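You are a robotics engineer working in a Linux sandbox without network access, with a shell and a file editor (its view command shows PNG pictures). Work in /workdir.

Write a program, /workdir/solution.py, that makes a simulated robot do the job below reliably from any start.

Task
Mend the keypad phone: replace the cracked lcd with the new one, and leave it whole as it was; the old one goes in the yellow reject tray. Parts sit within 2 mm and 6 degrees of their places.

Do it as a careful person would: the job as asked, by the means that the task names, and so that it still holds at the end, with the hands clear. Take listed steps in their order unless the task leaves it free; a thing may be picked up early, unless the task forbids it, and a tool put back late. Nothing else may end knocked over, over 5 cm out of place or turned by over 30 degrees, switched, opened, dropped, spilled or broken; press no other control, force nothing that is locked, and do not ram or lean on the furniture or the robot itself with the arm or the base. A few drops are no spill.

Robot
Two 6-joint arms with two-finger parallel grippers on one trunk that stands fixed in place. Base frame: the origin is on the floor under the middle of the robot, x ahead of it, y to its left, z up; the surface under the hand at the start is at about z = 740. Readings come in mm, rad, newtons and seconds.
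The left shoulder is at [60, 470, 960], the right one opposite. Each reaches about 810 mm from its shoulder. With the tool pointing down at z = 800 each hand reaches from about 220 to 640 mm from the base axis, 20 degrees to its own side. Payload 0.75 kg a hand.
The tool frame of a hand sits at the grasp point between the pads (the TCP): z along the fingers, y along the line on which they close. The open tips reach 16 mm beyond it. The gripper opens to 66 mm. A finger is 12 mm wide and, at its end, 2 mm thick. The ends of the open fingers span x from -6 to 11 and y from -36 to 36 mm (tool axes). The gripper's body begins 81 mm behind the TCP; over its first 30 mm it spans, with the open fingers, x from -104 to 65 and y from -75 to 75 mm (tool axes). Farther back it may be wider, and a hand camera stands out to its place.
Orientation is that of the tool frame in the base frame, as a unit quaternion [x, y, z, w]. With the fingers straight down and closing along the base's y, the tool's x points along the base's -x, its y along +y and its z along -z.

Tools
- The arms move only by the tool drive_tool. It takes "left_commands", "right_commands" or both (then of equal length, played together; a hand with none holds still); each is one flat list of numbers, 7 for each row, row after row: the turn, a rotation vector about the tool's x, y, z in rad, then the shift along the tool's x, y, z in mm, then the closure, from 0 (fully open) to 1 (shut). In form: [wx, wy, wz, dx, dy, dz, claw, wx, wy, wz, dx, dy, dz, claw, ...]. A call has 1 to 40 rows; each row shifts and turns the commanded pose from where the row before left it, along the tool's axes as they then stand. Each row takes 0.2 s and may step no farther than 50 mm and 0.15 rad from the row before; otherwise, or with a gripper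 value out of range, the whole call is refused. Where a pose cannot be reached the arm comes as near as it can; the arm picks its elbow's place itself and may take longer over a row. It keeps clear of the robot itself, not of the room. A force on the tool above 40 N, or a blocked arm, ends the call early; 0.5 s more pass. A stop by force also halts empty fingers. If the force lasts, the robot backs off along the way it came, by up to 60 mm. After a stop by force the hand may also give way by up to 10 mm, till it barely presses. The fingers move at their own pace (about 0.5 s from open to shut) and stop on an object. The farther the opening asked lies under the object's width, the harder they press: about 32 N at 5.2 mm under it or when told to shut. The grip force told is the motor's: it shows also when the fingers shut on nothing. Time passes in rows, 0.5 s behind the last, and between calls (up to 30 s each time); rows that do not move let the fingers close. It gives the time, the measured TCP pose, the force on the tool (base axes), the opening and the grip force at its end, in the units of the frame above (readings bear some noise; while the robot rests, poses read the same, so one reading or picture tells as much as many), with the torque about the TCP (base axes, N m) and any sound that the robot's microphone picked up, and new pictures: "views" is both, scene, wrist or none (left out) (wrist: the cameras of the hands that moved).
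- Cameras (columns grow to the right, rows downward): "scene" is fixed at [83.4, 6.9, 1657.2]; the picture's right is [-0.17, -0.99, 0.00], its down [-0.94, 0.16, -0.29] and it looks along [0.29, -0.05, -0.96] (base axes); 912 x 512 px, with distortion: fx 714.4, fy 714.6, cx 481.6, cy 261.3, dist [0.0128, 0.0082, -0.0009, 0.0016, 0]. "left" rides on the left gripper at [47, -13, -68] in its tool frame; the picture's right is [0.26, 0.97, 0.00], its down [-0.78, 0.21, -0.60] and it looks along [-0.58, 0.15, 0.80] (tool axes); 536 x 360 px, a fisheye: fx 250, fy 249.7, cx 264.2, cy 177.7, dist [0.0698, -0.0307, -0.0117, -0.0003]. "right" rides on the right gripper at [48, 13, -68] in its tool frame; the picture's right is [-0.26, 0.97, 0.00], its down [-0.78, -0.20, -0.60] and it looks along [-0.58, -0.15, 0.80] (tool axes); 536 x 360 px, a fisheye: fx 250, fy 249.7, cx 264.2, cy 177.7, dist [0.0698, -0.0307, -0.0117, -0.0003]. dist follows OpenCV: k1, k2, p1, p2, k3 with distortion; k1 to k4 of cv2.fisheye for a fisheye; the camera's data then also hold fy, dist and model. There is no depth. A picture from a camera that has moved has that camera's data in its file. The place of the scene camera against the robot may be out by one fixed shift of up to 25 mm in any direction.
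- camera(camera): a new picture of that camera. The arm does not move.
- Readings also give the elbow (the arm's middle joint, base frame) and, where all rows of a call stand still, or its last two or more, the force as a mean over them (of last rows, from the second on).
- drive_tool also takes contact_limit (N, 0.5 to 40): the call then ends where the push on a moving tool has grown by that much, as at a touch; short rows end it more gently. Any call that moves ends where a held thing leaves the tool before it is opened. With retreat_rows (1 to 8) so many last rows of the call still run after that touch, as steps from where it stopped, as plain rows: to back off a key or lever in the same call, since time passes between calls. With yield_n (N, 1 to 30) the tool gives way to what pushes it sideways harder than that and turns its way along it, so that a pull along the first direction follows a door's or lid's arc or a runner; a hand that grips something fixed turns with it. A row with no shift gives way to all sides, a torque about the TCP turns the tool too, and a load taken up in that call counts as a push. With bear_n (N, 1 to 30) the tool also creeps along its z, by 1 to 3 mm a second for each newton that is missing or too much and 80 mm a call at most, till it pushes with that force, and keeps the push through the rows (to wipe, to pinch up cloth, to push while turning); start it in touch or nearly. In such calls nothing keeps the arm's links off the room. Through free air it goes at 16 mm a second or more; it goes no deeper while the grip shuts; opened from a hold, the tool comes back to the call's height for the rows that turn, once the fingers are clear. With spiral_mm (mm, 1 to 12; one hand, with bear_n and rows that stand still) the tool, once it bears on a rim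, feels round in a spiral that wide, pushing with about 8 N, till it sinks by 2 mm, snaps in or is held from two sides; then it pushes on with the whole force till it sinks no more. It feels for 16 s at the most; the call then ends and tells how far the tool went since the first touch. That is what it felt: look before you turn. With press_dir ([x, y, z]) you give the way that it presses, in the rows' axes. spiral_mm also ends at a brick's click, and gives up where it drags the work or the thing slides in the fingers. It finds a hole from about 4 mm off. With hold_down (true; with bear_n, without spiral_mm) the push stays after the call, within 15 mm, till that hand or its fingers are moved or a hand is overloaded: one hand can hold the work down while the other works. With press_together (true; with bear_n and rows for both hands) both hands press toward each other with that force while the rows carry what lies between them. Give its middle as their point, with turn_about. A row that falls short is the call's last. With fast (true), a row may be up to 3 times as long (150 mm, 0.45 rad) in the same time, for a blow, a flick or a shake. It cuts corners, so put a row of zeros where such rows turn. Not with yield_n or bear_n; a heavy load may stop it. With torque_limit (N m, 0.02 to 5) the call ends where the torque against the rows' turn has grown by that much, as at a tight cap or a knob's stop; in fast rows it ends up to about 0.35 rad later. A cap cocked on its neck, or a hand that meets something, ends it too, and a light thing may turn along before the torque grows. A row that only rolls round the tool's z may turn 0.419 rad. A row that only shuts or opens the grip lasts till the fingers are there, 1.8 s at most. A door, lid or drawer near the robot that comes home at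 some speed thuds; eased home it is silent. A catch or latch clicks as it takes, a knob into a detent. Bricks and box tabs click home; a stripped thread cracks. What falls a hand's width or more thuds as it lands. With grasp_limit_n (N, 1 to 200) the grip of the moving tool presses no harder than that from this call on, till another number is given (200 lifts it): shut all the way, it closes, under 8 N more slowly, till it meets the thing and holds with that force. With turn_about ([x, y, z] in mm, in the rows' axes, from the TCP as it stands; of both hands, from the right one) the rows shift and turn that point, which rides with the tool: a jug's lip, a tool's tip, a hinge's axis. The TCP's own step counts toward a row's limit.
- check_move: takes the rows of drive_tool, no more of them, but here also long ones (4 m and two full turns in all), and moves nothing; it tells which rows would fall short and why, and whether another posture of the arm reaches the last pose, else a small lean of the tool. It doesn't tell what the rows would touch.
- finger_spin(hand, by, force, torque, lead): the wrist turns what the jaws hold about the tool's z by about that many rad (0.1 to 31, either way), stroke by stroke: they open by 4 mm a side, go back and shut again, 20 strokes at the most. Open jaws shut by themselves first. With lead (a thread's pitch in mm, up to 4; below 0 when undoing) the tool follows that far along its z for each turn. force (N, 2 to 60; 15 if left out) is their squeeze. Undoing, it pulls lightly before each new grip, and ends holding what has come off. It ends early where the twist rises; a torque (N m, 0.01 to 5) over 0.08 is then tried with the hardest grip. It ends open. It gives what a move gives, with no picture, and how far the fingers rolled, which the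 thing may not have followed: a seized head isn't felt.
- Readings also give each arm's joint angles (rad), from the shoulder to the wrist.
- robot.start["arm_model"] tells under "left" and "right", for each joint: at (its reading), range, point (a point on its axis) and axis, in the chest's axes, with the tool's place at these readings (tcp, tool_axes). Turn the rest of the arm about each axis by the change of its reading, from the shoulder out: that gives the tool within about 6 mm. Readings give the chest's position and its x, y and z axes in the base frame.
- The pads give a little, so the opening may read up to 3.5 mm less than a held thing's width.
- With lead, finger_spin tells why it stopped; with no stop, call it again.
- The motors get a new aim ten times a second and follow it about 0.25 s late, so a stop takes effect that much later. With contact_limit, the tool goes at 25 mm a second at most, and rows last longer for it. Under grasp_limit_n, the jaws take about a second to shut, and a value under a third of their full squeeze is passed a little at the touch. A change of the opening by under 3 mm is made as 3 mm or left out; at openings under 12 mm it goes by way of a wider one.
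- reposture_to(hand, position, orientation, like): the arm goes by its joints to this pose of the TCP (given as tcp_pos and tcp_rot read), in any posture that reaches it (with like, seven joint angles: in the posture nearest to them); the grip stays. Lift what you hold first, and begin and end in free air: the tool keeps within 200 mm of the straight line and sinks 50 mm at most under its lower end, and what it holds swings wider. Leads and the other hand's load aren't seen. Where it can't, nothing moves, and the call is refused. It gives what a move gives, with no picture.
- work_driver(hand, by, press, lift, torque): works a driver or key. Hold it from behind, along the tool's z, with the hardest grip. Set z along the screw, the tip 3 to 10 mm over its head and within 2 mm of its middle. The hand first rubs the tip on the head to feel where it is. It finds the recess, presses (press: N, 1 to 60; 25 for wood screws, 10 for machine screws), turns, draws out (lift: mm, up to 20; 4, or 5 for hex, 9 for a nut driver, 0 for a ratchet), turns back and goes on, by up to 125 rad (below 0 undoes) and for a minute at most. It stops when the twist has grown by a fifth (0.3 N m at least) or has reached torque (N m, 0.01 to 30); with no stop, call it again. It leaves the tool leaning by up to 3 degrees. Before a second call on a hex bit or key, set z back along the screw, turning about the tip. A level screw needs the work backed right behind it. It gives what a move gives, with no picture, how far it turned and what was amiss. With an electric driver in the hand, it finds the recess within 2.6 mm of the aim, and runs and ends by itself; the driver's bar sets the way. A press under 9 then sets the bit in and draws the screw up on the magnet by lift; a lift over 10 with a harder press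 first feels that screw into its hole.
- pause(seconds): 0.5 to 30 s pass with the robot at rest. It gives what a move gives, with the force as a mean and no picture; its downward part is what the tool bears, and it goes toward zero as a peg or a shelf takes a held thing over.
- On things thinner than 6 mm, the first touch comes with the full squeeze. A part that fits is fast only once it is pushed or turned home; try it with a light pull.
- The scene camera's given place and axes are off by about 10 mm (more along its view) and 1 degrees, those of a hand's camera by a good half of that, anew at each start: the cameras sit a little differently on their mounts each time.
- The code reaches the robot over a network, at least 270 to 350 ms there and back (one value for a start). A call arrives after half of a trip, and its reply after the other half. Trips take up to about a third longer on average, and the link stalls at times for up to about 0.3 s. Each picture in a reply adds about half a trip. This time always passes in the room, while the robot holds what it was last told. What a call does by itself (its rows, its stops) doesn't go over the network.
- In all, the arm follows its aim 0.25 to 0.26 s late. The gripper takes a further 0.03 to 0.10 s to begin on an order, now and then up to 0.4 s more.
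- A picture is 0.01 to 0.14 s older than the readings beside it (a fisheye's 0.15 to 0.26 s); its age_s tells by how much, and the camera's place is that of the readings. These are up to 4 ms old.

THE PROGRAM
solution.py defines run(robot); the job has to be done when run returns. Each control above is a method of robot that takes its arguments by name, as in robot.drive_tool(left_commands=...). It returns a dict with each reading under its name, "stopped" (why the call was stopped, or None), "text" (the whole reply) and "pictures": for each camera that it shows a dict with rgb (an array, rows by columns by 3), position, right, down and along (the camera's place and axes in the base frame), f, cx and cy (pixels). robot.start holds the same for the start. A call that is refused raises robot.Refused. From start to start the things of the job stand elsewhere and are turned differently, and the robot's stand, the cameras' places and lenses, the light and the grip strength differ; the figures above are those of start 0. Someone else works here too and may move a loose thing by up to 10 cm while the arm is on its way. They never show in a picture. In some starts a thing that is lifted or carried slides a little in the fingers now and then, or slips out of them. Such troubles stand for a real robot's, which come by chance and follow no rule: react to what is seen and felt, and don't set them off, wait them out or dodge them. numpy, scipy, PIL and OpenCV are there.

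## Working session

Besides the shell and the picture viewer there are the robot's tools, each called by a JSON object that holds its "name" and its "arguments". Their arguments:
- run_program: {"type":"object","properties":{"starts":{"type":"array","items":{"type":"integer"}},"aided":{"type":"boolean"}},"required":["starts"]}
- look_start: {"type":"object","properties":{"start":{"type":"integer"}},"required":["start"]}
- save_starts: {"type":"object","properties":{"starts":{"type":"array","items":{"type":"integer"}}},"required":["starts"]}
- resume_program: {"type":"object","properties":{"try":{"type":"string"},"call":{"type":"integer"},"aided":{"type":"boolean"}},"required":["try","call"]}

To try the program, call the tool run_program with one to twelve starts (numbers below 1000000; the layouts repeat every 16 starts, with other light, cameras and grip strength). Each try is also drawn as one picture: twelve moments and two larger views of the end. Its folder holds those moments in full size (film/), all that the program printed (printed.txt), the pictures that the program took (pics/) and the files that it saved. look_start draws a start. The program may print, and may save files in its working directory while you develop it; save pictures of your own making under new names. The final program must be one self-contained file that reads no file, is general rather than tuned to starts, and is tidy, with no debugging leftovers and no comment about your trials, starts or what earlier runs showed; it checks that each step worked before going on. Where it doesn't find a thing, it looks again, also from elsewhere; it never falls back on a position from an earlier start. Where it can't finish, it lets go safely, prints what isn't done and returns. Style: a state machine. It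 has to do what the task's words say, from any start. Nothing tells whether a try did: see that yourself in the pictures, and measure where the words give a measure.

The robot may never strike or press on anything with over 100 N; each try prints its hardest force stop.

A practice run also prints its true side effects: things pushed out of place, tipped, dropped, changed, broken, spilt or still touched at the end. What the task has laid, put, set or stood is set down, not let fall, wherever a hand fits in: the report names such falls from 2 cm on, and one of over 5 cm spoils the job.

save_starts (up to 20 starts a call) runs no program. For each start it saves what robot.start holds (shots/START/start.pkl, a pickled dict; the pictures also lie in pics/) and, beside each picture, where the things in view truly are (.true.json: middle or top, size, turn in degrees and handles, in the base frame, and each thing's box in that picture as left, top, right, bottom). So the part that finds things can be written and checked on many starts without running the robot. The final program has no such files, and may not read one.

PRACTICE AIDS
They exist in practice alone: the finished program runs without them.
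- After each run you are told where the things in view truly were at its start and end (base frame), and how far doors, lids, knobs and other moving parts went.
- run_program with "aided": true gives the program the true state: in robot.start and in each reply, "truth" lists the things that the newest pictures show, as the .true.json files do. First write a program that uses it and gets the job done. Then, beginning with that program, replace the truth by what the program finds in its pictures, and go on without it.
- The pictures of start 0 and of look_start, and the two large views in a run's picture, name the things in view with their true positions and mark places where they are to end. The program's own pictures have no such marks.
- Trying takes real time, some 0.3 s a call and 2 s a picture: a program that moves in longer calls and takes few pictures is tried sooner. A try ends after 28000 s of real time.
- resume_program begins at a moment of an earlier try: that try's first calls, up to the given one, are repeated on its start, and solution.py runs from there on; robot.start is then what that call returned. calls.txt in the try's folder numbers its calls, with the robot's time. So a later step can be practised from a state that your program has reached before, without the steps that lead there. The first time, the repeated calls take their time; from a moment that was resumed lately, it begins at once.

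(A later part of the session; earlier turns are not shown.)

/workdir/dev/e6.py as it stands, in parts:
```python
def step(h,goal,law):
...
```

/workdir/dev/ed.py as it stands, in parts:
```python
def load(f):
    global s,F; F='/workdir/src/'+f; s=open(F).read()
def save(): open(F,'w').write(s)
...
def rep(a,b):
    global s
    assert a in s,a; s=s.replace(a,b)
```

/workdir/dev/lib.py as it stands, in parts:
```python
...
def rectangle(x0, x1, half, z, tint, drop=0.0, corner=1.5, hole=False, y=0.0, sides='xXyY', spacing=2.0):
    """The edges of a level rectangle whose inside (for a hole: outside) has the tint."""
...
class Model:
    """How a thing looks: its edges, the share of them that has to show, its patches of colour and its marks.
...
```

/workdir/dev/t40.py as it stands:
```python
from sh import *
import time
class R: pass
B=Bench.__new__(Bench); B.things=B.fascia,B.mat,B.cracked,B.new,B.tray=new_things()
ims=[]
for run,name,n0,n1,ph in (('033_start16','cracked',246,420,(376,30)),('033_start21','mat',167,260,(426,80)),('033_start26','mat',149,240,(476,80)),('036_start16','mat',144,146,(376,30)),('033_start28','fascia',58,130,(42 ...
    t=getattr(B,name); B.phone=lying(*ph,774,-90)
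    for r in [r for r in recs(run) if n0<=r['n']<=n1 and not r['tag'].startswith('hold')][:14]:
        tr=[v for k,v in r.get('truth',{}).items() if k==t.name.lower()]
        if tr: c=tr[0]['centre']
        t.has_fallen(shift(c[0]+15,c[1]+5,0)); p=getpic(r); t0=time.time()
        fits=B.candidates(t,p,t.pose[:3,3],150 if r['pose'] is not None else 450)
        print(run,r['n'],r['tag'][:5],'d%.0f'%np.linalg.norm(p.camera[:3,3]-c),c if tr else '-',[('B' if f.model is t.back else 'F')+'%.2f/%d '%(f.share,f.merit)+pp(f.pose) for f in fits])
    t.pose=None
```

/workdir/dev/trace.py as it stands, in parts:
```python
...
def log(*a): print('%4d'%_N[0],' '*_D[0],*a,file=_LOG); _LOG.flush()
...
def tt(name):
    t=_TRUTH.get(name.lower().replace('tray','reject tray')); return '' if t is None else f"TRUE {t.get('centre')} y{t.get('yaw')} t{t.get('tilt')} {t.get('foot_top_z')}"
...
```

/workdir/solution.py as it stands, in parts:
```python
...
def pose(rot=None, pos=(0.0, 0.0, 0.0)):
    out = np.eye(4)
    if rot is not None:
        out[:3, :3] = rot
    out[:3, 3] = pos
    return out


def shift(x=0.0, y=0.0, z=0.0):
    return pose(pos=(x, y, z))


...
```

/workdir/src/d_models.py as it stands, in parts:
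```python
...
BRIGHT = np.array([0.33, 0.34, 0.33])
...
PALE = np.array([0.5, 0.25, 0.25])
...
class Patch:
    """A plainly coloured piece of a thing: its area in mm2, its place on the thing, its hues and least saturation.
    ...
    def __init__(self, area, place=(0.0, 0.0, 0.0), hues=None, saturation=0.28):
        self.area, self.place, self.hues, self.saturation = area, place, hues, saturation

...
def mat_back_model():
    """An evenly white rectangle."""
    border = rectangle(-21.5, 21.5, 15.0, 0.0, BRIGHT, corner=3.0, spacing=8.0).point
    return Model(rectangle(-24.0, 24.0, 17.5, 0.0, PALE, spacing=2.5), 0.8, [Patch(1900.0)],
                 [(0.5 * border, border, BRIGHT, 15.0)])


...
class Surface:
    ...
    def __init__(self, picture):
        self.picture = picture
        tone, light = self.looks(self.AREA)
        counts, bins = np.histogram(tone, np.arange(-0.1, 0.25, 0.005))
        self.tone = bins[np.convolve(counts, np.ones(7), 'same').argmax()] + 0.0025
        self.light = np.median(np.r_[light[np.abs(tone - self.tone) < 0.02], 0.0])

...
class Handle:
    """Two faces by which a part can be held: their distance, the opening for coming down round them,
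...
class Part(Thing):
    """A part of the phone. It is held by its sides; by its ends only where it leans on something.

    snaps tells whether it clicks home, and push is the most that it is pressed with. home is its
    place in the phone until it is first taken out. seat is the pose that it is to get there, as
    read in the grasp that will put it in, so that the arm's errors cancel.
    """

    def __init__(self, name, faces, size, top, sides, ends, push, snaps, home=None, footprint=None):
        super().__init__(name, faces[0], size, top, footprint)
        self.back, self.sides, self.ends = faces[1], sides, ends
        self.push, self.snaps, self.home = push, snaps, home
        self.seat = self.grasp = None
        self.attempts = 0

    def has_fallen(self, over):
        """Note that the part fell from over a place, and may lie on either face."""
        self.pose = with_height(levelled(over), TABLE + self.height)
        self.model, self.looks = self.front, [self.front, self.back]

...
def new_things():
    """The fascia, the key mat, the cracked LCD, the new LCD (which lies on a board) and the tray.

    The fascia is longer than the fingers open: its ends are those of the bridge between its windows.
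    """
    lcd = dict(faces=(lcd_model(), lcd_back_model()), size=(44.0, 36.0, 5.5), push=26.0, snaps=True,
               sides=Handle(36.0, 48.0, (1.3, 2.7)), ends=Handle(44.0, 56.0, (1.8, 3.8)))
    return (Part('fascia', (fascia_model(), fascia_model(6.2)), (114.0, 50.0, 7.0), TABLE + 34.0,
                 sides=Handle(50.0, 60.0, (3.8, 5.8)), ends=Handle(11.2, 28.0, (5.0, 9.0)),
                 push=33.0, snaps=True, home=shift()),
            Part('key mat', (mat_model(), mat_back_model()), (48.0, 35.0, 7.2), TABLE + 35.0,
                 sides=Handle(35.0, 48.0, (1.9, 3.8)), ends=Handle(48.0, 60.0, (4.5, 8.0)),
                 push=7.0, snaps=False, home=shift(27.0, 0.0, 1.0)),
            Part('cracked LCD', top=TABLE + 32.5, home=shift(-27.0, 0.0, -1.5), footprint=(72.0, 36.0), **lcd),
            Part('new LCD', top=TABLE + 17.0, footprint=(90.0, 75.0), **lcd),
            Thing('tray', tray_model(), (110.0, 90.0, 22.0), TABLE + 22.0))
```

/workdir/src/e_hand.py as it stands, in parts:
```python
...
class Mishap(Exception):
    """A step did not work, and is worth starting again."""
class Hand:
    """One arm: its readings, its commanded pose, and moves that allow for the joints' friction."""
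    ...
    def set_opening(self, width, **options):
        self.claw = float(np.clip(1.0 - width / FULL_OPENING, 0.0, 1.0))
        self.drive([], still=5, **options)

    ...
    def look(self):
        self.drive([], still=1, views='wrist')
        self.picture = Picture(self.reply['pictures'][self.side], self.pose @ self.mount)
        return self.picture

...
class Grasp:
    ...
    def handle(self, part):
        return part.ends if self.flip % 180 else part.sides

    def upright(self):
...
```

View /workdir/pics/m.png

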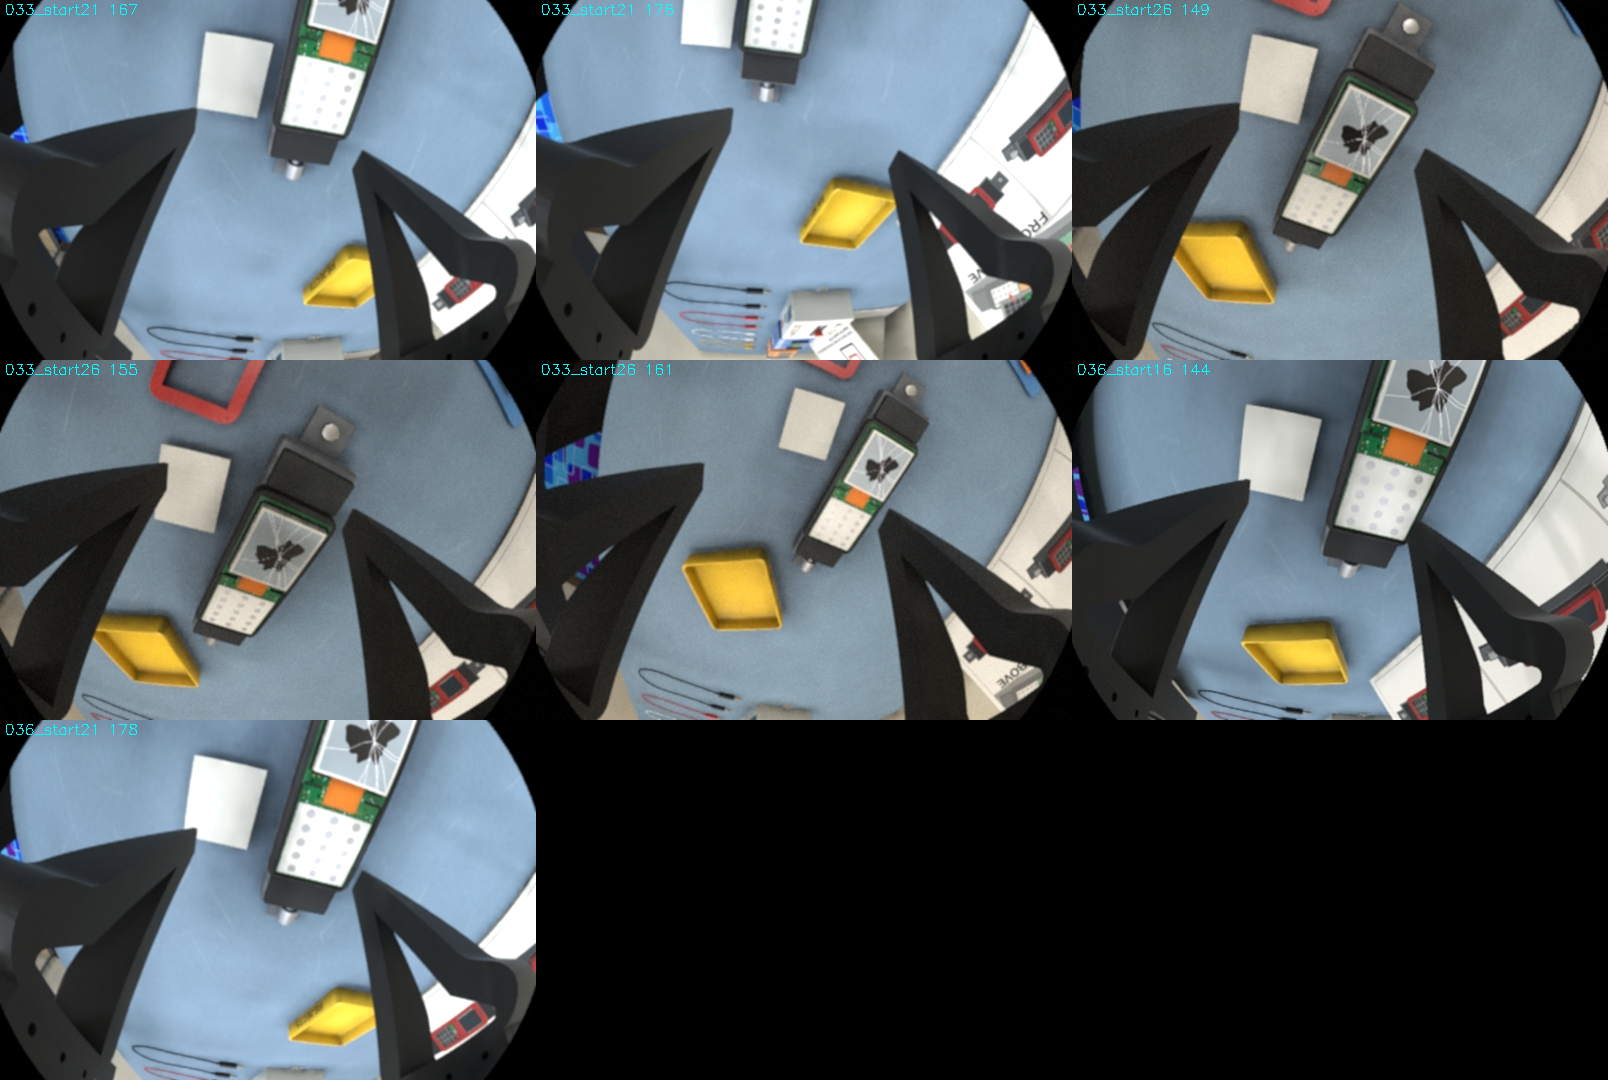

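```bash
cd /workdir; python3 - <<'E'
exec(open('/workdir/dev/ed.py').read())
load('d_models.py')
rep("""    border = rectangle(-21.5, 21.5, 15.0, 0.0, BRIGHT, corner=3.0, spacing=8.0).point
    return Model(rectangle(-24.0, 24.0, 17.5, 0.0, PALE, spacing=2.5), 0.8, [Patch(1900.0)],""",
"""    border = rectangle(-21.5, 21.5, 17.0, 0.0, BRIGHT, corner=3.0, spacing=8.0).point
    return Model(rectangle(-24.0, 24.0, 19.5, 0.0, PALE, spacing=2.5), 0.8, [Patch(1900.0)],""")
save()
E
./mk.sh; cd dev; python3 t40.py 2>&1 | grep -E "start21|start26|036" | cut -c1-260
```

```text
033_start21 167 key m d161 [376.0, 46.0, 744.0] ['B1.00/66 [375.7 56.0 748.0] yaw -97.2 rp [-2.1 0.8]']
033_start21 170 key m d229 [376.0, 46.0, 744.0] ['B1.00/55 [369.0 57.7 749.2] yaw 82.7 rp [2.1 -0.4]']
033_start21 173 key m d161 [376.0, 46.0, 744.0] ['B1.00/55 [373.6 56.2 747.5] yaw 82.9 rp [2.1 -0.3]']
033_start21 176 key m d208 [376.0, 46.0, 744.0] ['B1.00/42 [377.4 61.0 749.1] yaw 82.8 rp [1.6 -0.4]']
033_start21 179 key m d212 [376.0, 46.0, 744.0] ['B1.00/68 [374.0 53.4 748.8] yaw -97.1 rp [-1.8 1.7]']
033_start21 181 scene d956 - ['B1.00/68 [363.0 61.1 722.3] yaw 88.5 rp [0.1 -0.7]']
033_start21 185  d294 [376.0, 46.0, 744.0] ['B1.00/43 [365.1 61.0 741.3] yaw 83.3 rp [3.4 -1.9]']
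033_start21 188  d333 [376.0, 46.0, 744.0] ['B1.00/33 [373.0 53.7 752.6] yaw -91.1 rp [0.8 1.6]']
033_start21 191  d320 [376.0, 46.0, 744.0] ['B1.00/68 [359.6 45.0 747.4] yaw 83.2 rp [0.7 -1.0]']
033_start21 194  d358 [376.0, 46.0, 744.0] ['B1.00/68 [374.4 49.9 755.5] yaw 88.3 rp [-1.1 -0.4]']
033_start21 197  d344 [376.0, 46.0, 744.0] ['B1.00/37 [347.5 57.2 744.7] yaw 82.8 rp [2.5 -0.3]']
033_start21 200  d416 [376.0, 46.0, 744.0] []
033_start21 203  d216 [376.0, 46.0, 744.0] ['B1.00/68 [372.7 55.8 744.6] yaw -96.5 rp [-0.4 2.1]']
033_start21 206  d236 [376.0, 46.0, 744.0] ['B1.00/68 [371.8 52.1 751.0] yaw 88.5 rp [-1.2 -0.7]']
033_start26 149 key m d156 [420.0, 109.0, 744.0] ['B1.00/64 [420.5 98.8 747.5] yaw -80.2 rp [1.1 -2.8]']
033_start26 152 key m d216 [420.0, 109.0, 744.0] ['B1.00/68 [422.6 98.3 750.2] yaw -80.4 rp [1.1 -2.8]']
033_start26 155 key m d146 [420.0, 109.0, 744.0] ['B1.00/51 [420.5 99.8 748.4] yaw 99.8 rp [-0.9 3.0]']
033_start26 158 key m d210 [420.0, 109.0, 744.0] ['B1.00/68 [422.5 97.7 746.8] yaw 99.7 rp [-1.0 3.0]']
033_start26 161 key m d202 [420.0, 109.0, 744.0] ['B1.00/68 [420.4 95.9 748.6] yaw 99.6 rp [-1.1 2.1]']
033_start26 163 scene d1223 - []
033_start26 167  d298 [420.0, 109.0, 744.0] ['B1.00/68 [414.7 91.5 753.5] yaw 99.1 rp [-0.6 2.9]']
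033_start26 170  d376 [420.0, 109.0, 744.0] ['B1.00/68 [424.5 96.7 744.9] yaw 95.7 rp [2.5 -0.6]']
033_start26 173  d324 [420.0, 109.0, 744.0] []
033_start26 176  d398 [420.0, 109.0, 744.0] ['B1.00/68 [421.2 96.7 744.3] yaw -83.9 rp [-2.6 0.3]']
033_start26 179  d321 [420.0, 109.0, 744.0] ['B1.00/68 [421.5 99.6 760.9] yaw 99.6 rp [-1.5 2.5]', 'B1.00/30 [514.2 -8.8 745.7] yaw 89.5 rp [-1.1 2.4]']
033_start26 182  d472 [420.0, 109.0, 744.0] ['B1.00/56 [505.8 61.0 753.2] yaw 82.3 rp [-0.7 3.5]']
033_start26 185  d240 [420.0, 109.0, 744.0] ['B1.00/51 [413.9 93.5 749.2] yaw -80.9 rp [0.7 -3.4]']
033_start26 188  d284 [420.0, 109.0, 744.0] ['B1.00/68 [425.1 94.5 744.0] yaw 95.4 rp [2.4 -0.4]']
036_start16 144  d140 [318.0, 1.0, 744.0] ['B1.00/61 [316.3 -3.3 749.1] yaw 91.9 rp [0.3 0.9]']
```

```bash
cd /workdir; python3 - <<'E'
exec(open('/workdir/dev/ed.py').read())
load('d_models.py')
rep("""    def __init__(self, name, faces, size, top, sides, ends, push, snaps, home=None, footprint=None):
        super().__init__(name, faces[0], size, top, footprint)
        self.back, self.sides, self.ends = faces[1], sides, ends
""","""    def __init__(self, name, faces, size, top, sides, ends, push, snaps, home=None, footprint=None, flange=None):
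        super().__init__(name, faces[0], size, top, footprint)
        self.back, self.sides, self.ends, self.flange = faces[1], sides, ends, flange
""")
rep('''    """A part of the phone. It is held by its sides; by its ends only where it leans on something.
''','''    """A part of the phone. It is held by its sides; by its ends only where it leans on something,
    and by its flange, if it has one, only where it lies on its face.
''')
rep("""                 push=7.0, snaps=False, home=shift(27.0, 0.0, 1.0)),""",
"""                 flange=Handle(39.0, 52.0, (2.2, 4.6)), push=7.0, snaps=False, home=shift(27.0, 0.0, 1.0)),""")
save()
load('e_hand.py')
rep("""        return part.ends if self.flip % 180 else part.sides
""","""        if self.flip % 180:
            return part.ends
        return part.flange if part.flange and part.model is part.back else part.sides
""")
save()
E
cat > dev/drops.py <<'E'

# ===== development only: let go of each carried part once, at the holder's edge, to exercise the recovery
_glide=Hand.glide; _dropped=set(); _rng=None
def _dglide(h,step,z):
    global _rng
    if _rng is None: _rng=np.random.default_rng(int(abs(h.pose[1,3])*1000))
    key=(h.part.name,step[0]>0)
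    if key not in _dropped:
        _dropped.add(key); d=_rng.uniform(26,40)
        _glide(h,step*((1-d/60) if step[0]>0 else d/60),z); part,h.part=h.part,None; part.has_fallen(h.pose@h.hold)
        h.look(); a=tt(part.name); h.set_opening(66.0); h.look(); log('DROPPED',part.name,a,'->',tt(part.name))
        raise Mishap('test drop')
    _glide(h,step,z)
Hand.glide=_dglide
E
./mk.sh; cat dev/drops.py >> solution.py; grep -n "WALL" dev/trace.py | head -3; cat dev/sum.sh; cat dev/lg.sh
```

```text
6:_LOG=open('log.txt','w'); _REC=[]; _D=[0]; _N=[0]; _T0=_time.time(); WALL=2400; _LAST={}; _JOB=[None]; _TRUTH={}
20:            if _time.time()-_T0>WALL: raise SystemExit('watchdog')
#!/bin/bash
# sum.sh runprefix : one compact block a run
for d in /workdir/runs/$1*; do echo "== $(basename $d) $(tail -1 $d/log.txt | sed 's/  */ /g')"
python3 - $d <<'PY'
import sys,re
L=open(sys.argv[1]+'/log.txt').read().split('\n'); out=[]; last=None
for i,l in enumerate(L):
    t=l.split()
    if len(t)<2: continue
    if t[1]=='PICK': out.append(f"{t[0]}:{t[2][:3]}.{re.search(r'(l|r)(eft|ight) tilt',l).group(1)}{re.search(r'tilt (-?\d+)',l).group(1)}")
    if t[1]=='MISHAP': out.append('\n   MISHAP@'+t[0]+' '+' '.join(t[2:])[:70]+'\n  ')
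    if t[1] in('FINGERPRESSED','LAYFLAT','TURNOVER','TAKE','DRAG','DROPPED'): out.append('{'+t[0]+' '+' '.join(t[1:])[:(130 if t[1]=='DROPPED' else 60)]+'}')
    if t[1]=='!!' and 'pop' in l and L[i+1].split()[1:2]==['ease']: out.append('POP!')
    if t[1]=='settle_in': n0=int(t[0])
    if t[1]=='press_home': n1=int(t[0])
    if t[1]=='HOLD' and L[i-1].split()[1] in('.','press_home'):
        p=L[i-1] if L[i-1].split()[1]=='.' else L[i-2]; m=re.search(r'load (\S+)',p); s=re.search(r'seat (\[.*?\])',l)
        out.append(f"<{n1-n0}+{int(t[0])-n1-1} {m and m.group(1)}N{' snap' if any('snap' in x for x in L[i-3:i]) else ''} {s and s.group(1)}>")
    if t[1]=='!!' and not re.search("snap|pop'|left the tool|stops so far",l): out.append('!!'+t[0]+' '+' '.join(t[2:])[:50])
print('  ',' '.join(out))
PY
done
#!/bin/bash
# lg.sh run from to [pattern to drop]
awk -v a=${2:-0} -v b=${3:-99999} '$1>=a && $1<=b' /workdir/runs/$1/log.txt | grep -v "${4:-^XXX}" | sed -e 's/ F\[[^]]*\]//; s/ trail \[[^]]*\]//; s/  */ /g; s/\.0,/,/g' | cut -c1-${W:-230}
```

{"name": "run_program", "arguments": {"starts": [2,16,21,28], "aided": true}}

```text
start 2: the program ran to its end; ended at 2050 s after 1132 calls; force stops 0; side effects: none; picture: runs/039_start2/film.png
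truly, at the start (base frame, mm): key mat middle [376.0, -47.0, 772.0], turned -90.0 degrees; keypad phone body middle [376.0, -20.0, 764.0], turned -90.0 degrees; new lcd middle [397.0, 142.0, 754.0], turned -53.0 degrees; fascia middle [376.0, -20.0, 770.0], turned -90.0 degrees; cracked lcd middle [376.0, 0.0, 770.0], turned -90.0 degrees; yellow reject tray top [320.0, -284.0, 744.0], turned -88.0 degrees; spares board middle [393.0, 147.0, 746.0], turned -53.0 degrees; reject tray middle [320.0, -284.0, 751.0], turned -88.0 degrees; keypad leaflet middle [594.0, -58.0, 873.0], turned -94.0 degrees
truly, at the end (base frame, mm): key mat middle [376.0, -46.0, 772.0], turned -90.0 degrees; keypad phone body middle [376.0, -20.0, 764.0], turned -90.0 degrees; new lcd middle [376.0, 0.0, 770.0], turned -90.0 degrees; fascia middle [376.0, -20.0, 770.0], turned -90.0 degrees; cracked lcd middle [319.0, -278.0, 746.0], turned -147.0 degrees; yellow reject tray top [320.0, -284.0, 744.0], turned -88.0 degrees; black test lead middle [268.0, -570.0, 742.0]; reject tray middle [320.0, -284.0, 751.0], turned -88.0 degrees; black test plug middle [395.0, -520.0, 745.0], turned -90.0 degrees; black test plug middle [395.0, -620.0, 745.0], turned -90.0 degrees; supply switch middle [536.0, -603.0, 817.0], slid to 0.0 (shut 0.0, open 14.0); spares board middle [393.0, 147.0, 746.0], turned -53.0 degrees
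truly, parts that move: supply switch slides from 0 (shut) to 14 (open) mm: 0 at the start, 0 to 0 on the way, 0 at the end
While trying to take the fascia off: test drop.
While trying to take the fascia off: the fascia leaned on something.
While trying to take the key mat off: test drop.
While trying to take the key mat off: the key mat was hemmed in and had to be drawn clear.
While trying to take the key mat off: the key mat was hemmed in and had to be drawn clear.
While trying to take the key mat off: the key mat was hemmed in and had to be drawn clear.
While trying to take the key mat off: the key mat was hemmed in and had to be drawn clear.
While trying to take the key mat off: the key mat lay on its face.
While trying to put the cracked LCD in the tray: test drop.
While trying to fit the new LCD: test drop.
While trying to fit the new LCD: the new LCD was hemmed in and had to be drawn clear.
While trying to fit the new LCD: the new LCD was hemmed in and had to be drawn clear.
While trying to fit the new LCD: the new LCD was hemmed in and had to be drawn clear.
While trying to fit the new LCD: the new LCD was hemmed in and had to be drawn clear.
While trying to fit the new LCD: the new LCD slipped out of the fingers.
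While trying to fit the new LCD: the new LCD lay on its face.
While trying to fit the key mat: test drop.
While trying to fit the key mat: the key mat leaned on something.
While trying to fit the fascia: test drop.
While trying to fit the fascia: the fascia slipped out of the fingers.
While trying to fit the fascia: the fascia lay on its face.
While trying to fit the fascia: the fascia slipped out of the fingers.
The phone is mended.

start 16: the program ran to its end; ended at 1438 s after 483 calls; force stops 0; side effects: none; picture: runs/039_start16/film.png
truly, at the start (base frame, mm): key mat middle [376.0, 3.0, 772.0], turned -90.0 degrees; keypad phone body middle [376.0, 30.0, 764.0], turned -90.0 degrees; new lcd middle [496.0, 260.0, 754.0], turned -78.0 degrees; fascia middle [376.0, 30.0, 770.0], turned -90.0 degrees; cracked lcd middle [376.0, 50.0, 770.0], turned -90.0 degrees; yellow reject tray top [366.0, -208.0, 744.0], turned -65.0 degrees; spares board middle [494.0, 267.0, 746.0], turned -78.0 degrees; reject tray middle [366.0, -208.0, 751.0], turned -65.0 degrees; keypad leaflet middle [577.0, -61.0, 873.0], turned -94.0 degrees; black test plug middle [395.0, -470.0, 745.0], turned -90.0 degrees
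truly, at the end (base frame, mm): key mat middle [357.0, -70.0, 755.0], turned 133.0 degrees; keypad phone body middle [376.0, 30.0, 764.0], turned -90.0 degrees; new lcd middle [496.0, 260.0, 754.0], turned -78.0 degrees; fascia middle [295.0, 191.0, 743.0], turned -90.0 degrees; cracked lcd middle [376.0, 50.0, 770.0], turned -90.0 degrees; yellow reject tray top [366.0, -208.0, 744.0], turned -65.0 degrees; black test lead middle [268.0, -520.0, 742.0]; black test plug middle [395.0, -470.0, 745.0], turned -90.0 degrees; black test plug middle [395.0, -570.0, 745.0], turned -90.0 degrees; reject tray middle [366.0, -208.0, 751.0], turned -65.0 degrees; supply switch middle [536.0, -553.0, 817.0], slid to 0.0 (shut 0.0, open 14.0); spares board middle [494.0, 267.0, 746.0], turned -78.0 degrees
truly, parts that move: supply switch slides from 0 (shut) to 14 (open) mm: 0 at the start, 0 to 0 on the way, 0 at the end
While trying to take the fascia off: test drop.
While trying to take the fascia off: the fascia leaned on something.
While trying to take the key mat off: test drop.
While trying to take the key mat off: the key mat lay on its face.
While trying to take the key mat off: the key mat is not where it was.
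While trying to take the key mat off: the key mat is not where it was.
While trying to take the key mat off: the key mat is not where it was.
While trying to take the key mat off: the key mat is not where it was.
While trying to take the key mat off: the key mat is not where it was.
While trying to take the key mat off: the key mat is not where it was.
While trying to take the key mat off: the key mat is not where it was.
While trying to take the key mat off: the key mat is not where it was.
While trying to take the key mat off: the key mat is not where it was.
While trying to take the key mat off: the key mat is not where it was.
Not done: take the key mat off; see where the LCD sits; put the cracked LCD in the tray; fit the new LCD; fit the key mat; fit the fascia.

start 21: the program ran to its end; ended at 1912 s after 959 calls; force stops 0; side effects: none; picture: runs/039_start21/film.png
truly, at the start (base frame, mm): key mat middle [426.0, 53.0, 772.0], turned -90.0 degrees; keypad phone body middle [426.0, 80.0, 764.0], turned -90.0 degrees; new lcd middle [359.0, 332.0, 754.0], turned -56.0 degrees; fascia middle [426.0, 80.0, 770.0], turned -90.0 degrees; cracked lcd middle [426.0, 100.0, 770.0], turned -90.0 degrees; yellow reject tray top [543.0, -161.0, 744.0], turned -100.0 degrees; spares board middle [356.0, 338.0, 746.0], turned -56.0 degrees; reject tray middle [543.0, -161.0, 751.0], turned -100.0 degrees; keypad leaflet middle [746.0, 24.0, 873.0], turned -96.0 degrees
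truly, at the end (base frame, mm): key mat middle [301.0, 43.0, 744.0], turned -46.0 degrees; keypad phone body middle [426.0, 80.0, 764.0], turned -90.0 degrees; new lcd middle [377.0, 105.0, 758.0], turned -80.0 degrees; fascia middle [342.0, 183.0, 743.0], turned -91.0 degrees; cracked lcd middle [547.0, -159.0, 746.0], turned -145.0 degrees; yellow reject tray top [546.0, -160.0, 744.0], turned -100.0 degrees; black test lead middle [318.0, -470.0, 742.0]; spares board middle [356.0, 338.0, 746.0], turned -56.0 degrees; black test plug middle [445.0, -420.0, 745.0], turned -90.0 degrees; black test plug middle [445.0, -520.0, 745.0], turned -90.0 degrees; supply switch middle [586.0, -503.0, 817.0], slid to 0.0 (shut 0.0, open 14.0)
truly, parts that move: supply switch slides from 0 (shut) to 14 (open) mm: 0 at the start, 0 to 0 on the way, 0 at the end
While trying to take the fascia off: test drop.
While trying to take the fascia off: the fascia leaned on something.
While trying to take the key mat off: test drop.
While trying to take the key mat off: the key mat was hemmed in and had to be drawn clear.
While trying to take the key mat off: the fingers did not get round the key mat.
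While trying to take the key mat off: the key mat was hemmed in and had to be drawn clear.
While trying to take the key mat off: the key mat was hemmed in and had to be drawn clear.
While trying to take the key mat off: the key mat lay on its face.
While trying to put the cracked LCD in the tray: test drop.
While trying to put the cracked LCD in the tray: the fingers did not get round the cracked LCD.
While trying to put the cracked LCD in the tray: the fingers did not get round the cracked LCD.
While trying to put the cracked LCD in the tray: the cracked LCD was hemmed in and had to be drawn clear.
While trying to put the cracked LCD in the tray: the cracked LCD was hemmed in and had to be drawn clear.
While trying to put the cracked LCD in the tray: the cracked LCD slipped out of the fingers.
While trying to fit the new LCD: test drop.
While trying to fit the new LCD: the new LCD is not where it was.
While trying to fit the new LCD: the new LCD is not where it was.
While trying to fit the new LCD: the new LCD is not where it was.
While trying to fit the new LCD: the new LCD is not where it was.
While trying to fit the new LCD: the new LCD is not where it was.
While trying to fit the new LCD: the new LCD is not where it was.
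While trying to fit the new LCD: the new LCD is not where it was.
While trying to fit the new LCD: the new LCD is not where it was.
While trying to fit the new LCD: the new LCD is not where it was.
While trying to fit the new LCD: the new LCD is not where it was.
While trying to fit the new LCD: the new LCD is not where it was.
Not done: fit the new LCD; fit the key mat; fit the fascia.

start 28: the program ran to its end; ended at 1356 s after 744 calls; force stops 0; side effects: none; picture: runs/039_start28/film.png
truly, at the start (base frame, mm): key mat middle [426.0, -97.0, 772.0], turned -90.0 degrees; keypad phone body middle [426.0, -70.0, 764.0], turned -90.0 degrees; new lcd middle [500.0, 164.0, 754.0], turned -95.0 degrees; fascia middle [426.0, -70.0, 770.0], turned -90.0 degrees; cracked lcd middle [426.0, -50.0, 770.0], turned -90.0 degrees; yellow reject tray top [521.0, 7.0, 744.0], turned 101.0 degrees; spares board middle [501.0, 171.0, 746.0], turned -95.0 degrees; reject tray middle [521.0, 7.0, 751.0], turned 101.0 degrees
truly, at the end (base frame, mm): key mat middle [426.0, -97.0, 772.0], turned -90.0 degrees; keypad phone body middle [426.0, -70.0, 764.0], turned -90.0 degrees; new lcd middle [426.0, -50.0, 770.0], turned -90.0 degrees; fascia middle [426.0, -70.0, 770.0], turned -90.0 degrees; cracked lcd middle [524.0, 7.0, 746.0], turned -139.0 degrees; yellow reject tray top [522.0, 7.0, 744.0], turned 101.0 degrees; black test lead middle [318.0, -620.0, 742.0]; black test plug middle [445.0, -570.0, 745.0], turned -90.0 degrees; black test plug middle [445.0, -670.0, 745.0], turned -90.0 degrees
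truly, parts that move: supply switch slides from 0 (shut) to 14 (open) mm: 0 at the start, 0 to 0 on the way, 0 at the end
While trying to take the fascia off: test drop.
While trying to take the fascia off: the fascia leaned on something.
While trying to take the key mat off: test drop.
While trying to take the key mat off: the key mat lay on its face.
While trying to put the cracked LCD in the tray: test drop.
While trying to fit the new LCD: test drop.
While trying to fit the key mat: the fingers did not get round the key mat.
While trying to fit the key mat: test drop.
While trying to fit the key mat: the key mat lay on its face.
While trying to fit the fascia: test drop.
While trying to fit the fascia: the fascia leaned on something.
The phone is mended.
```

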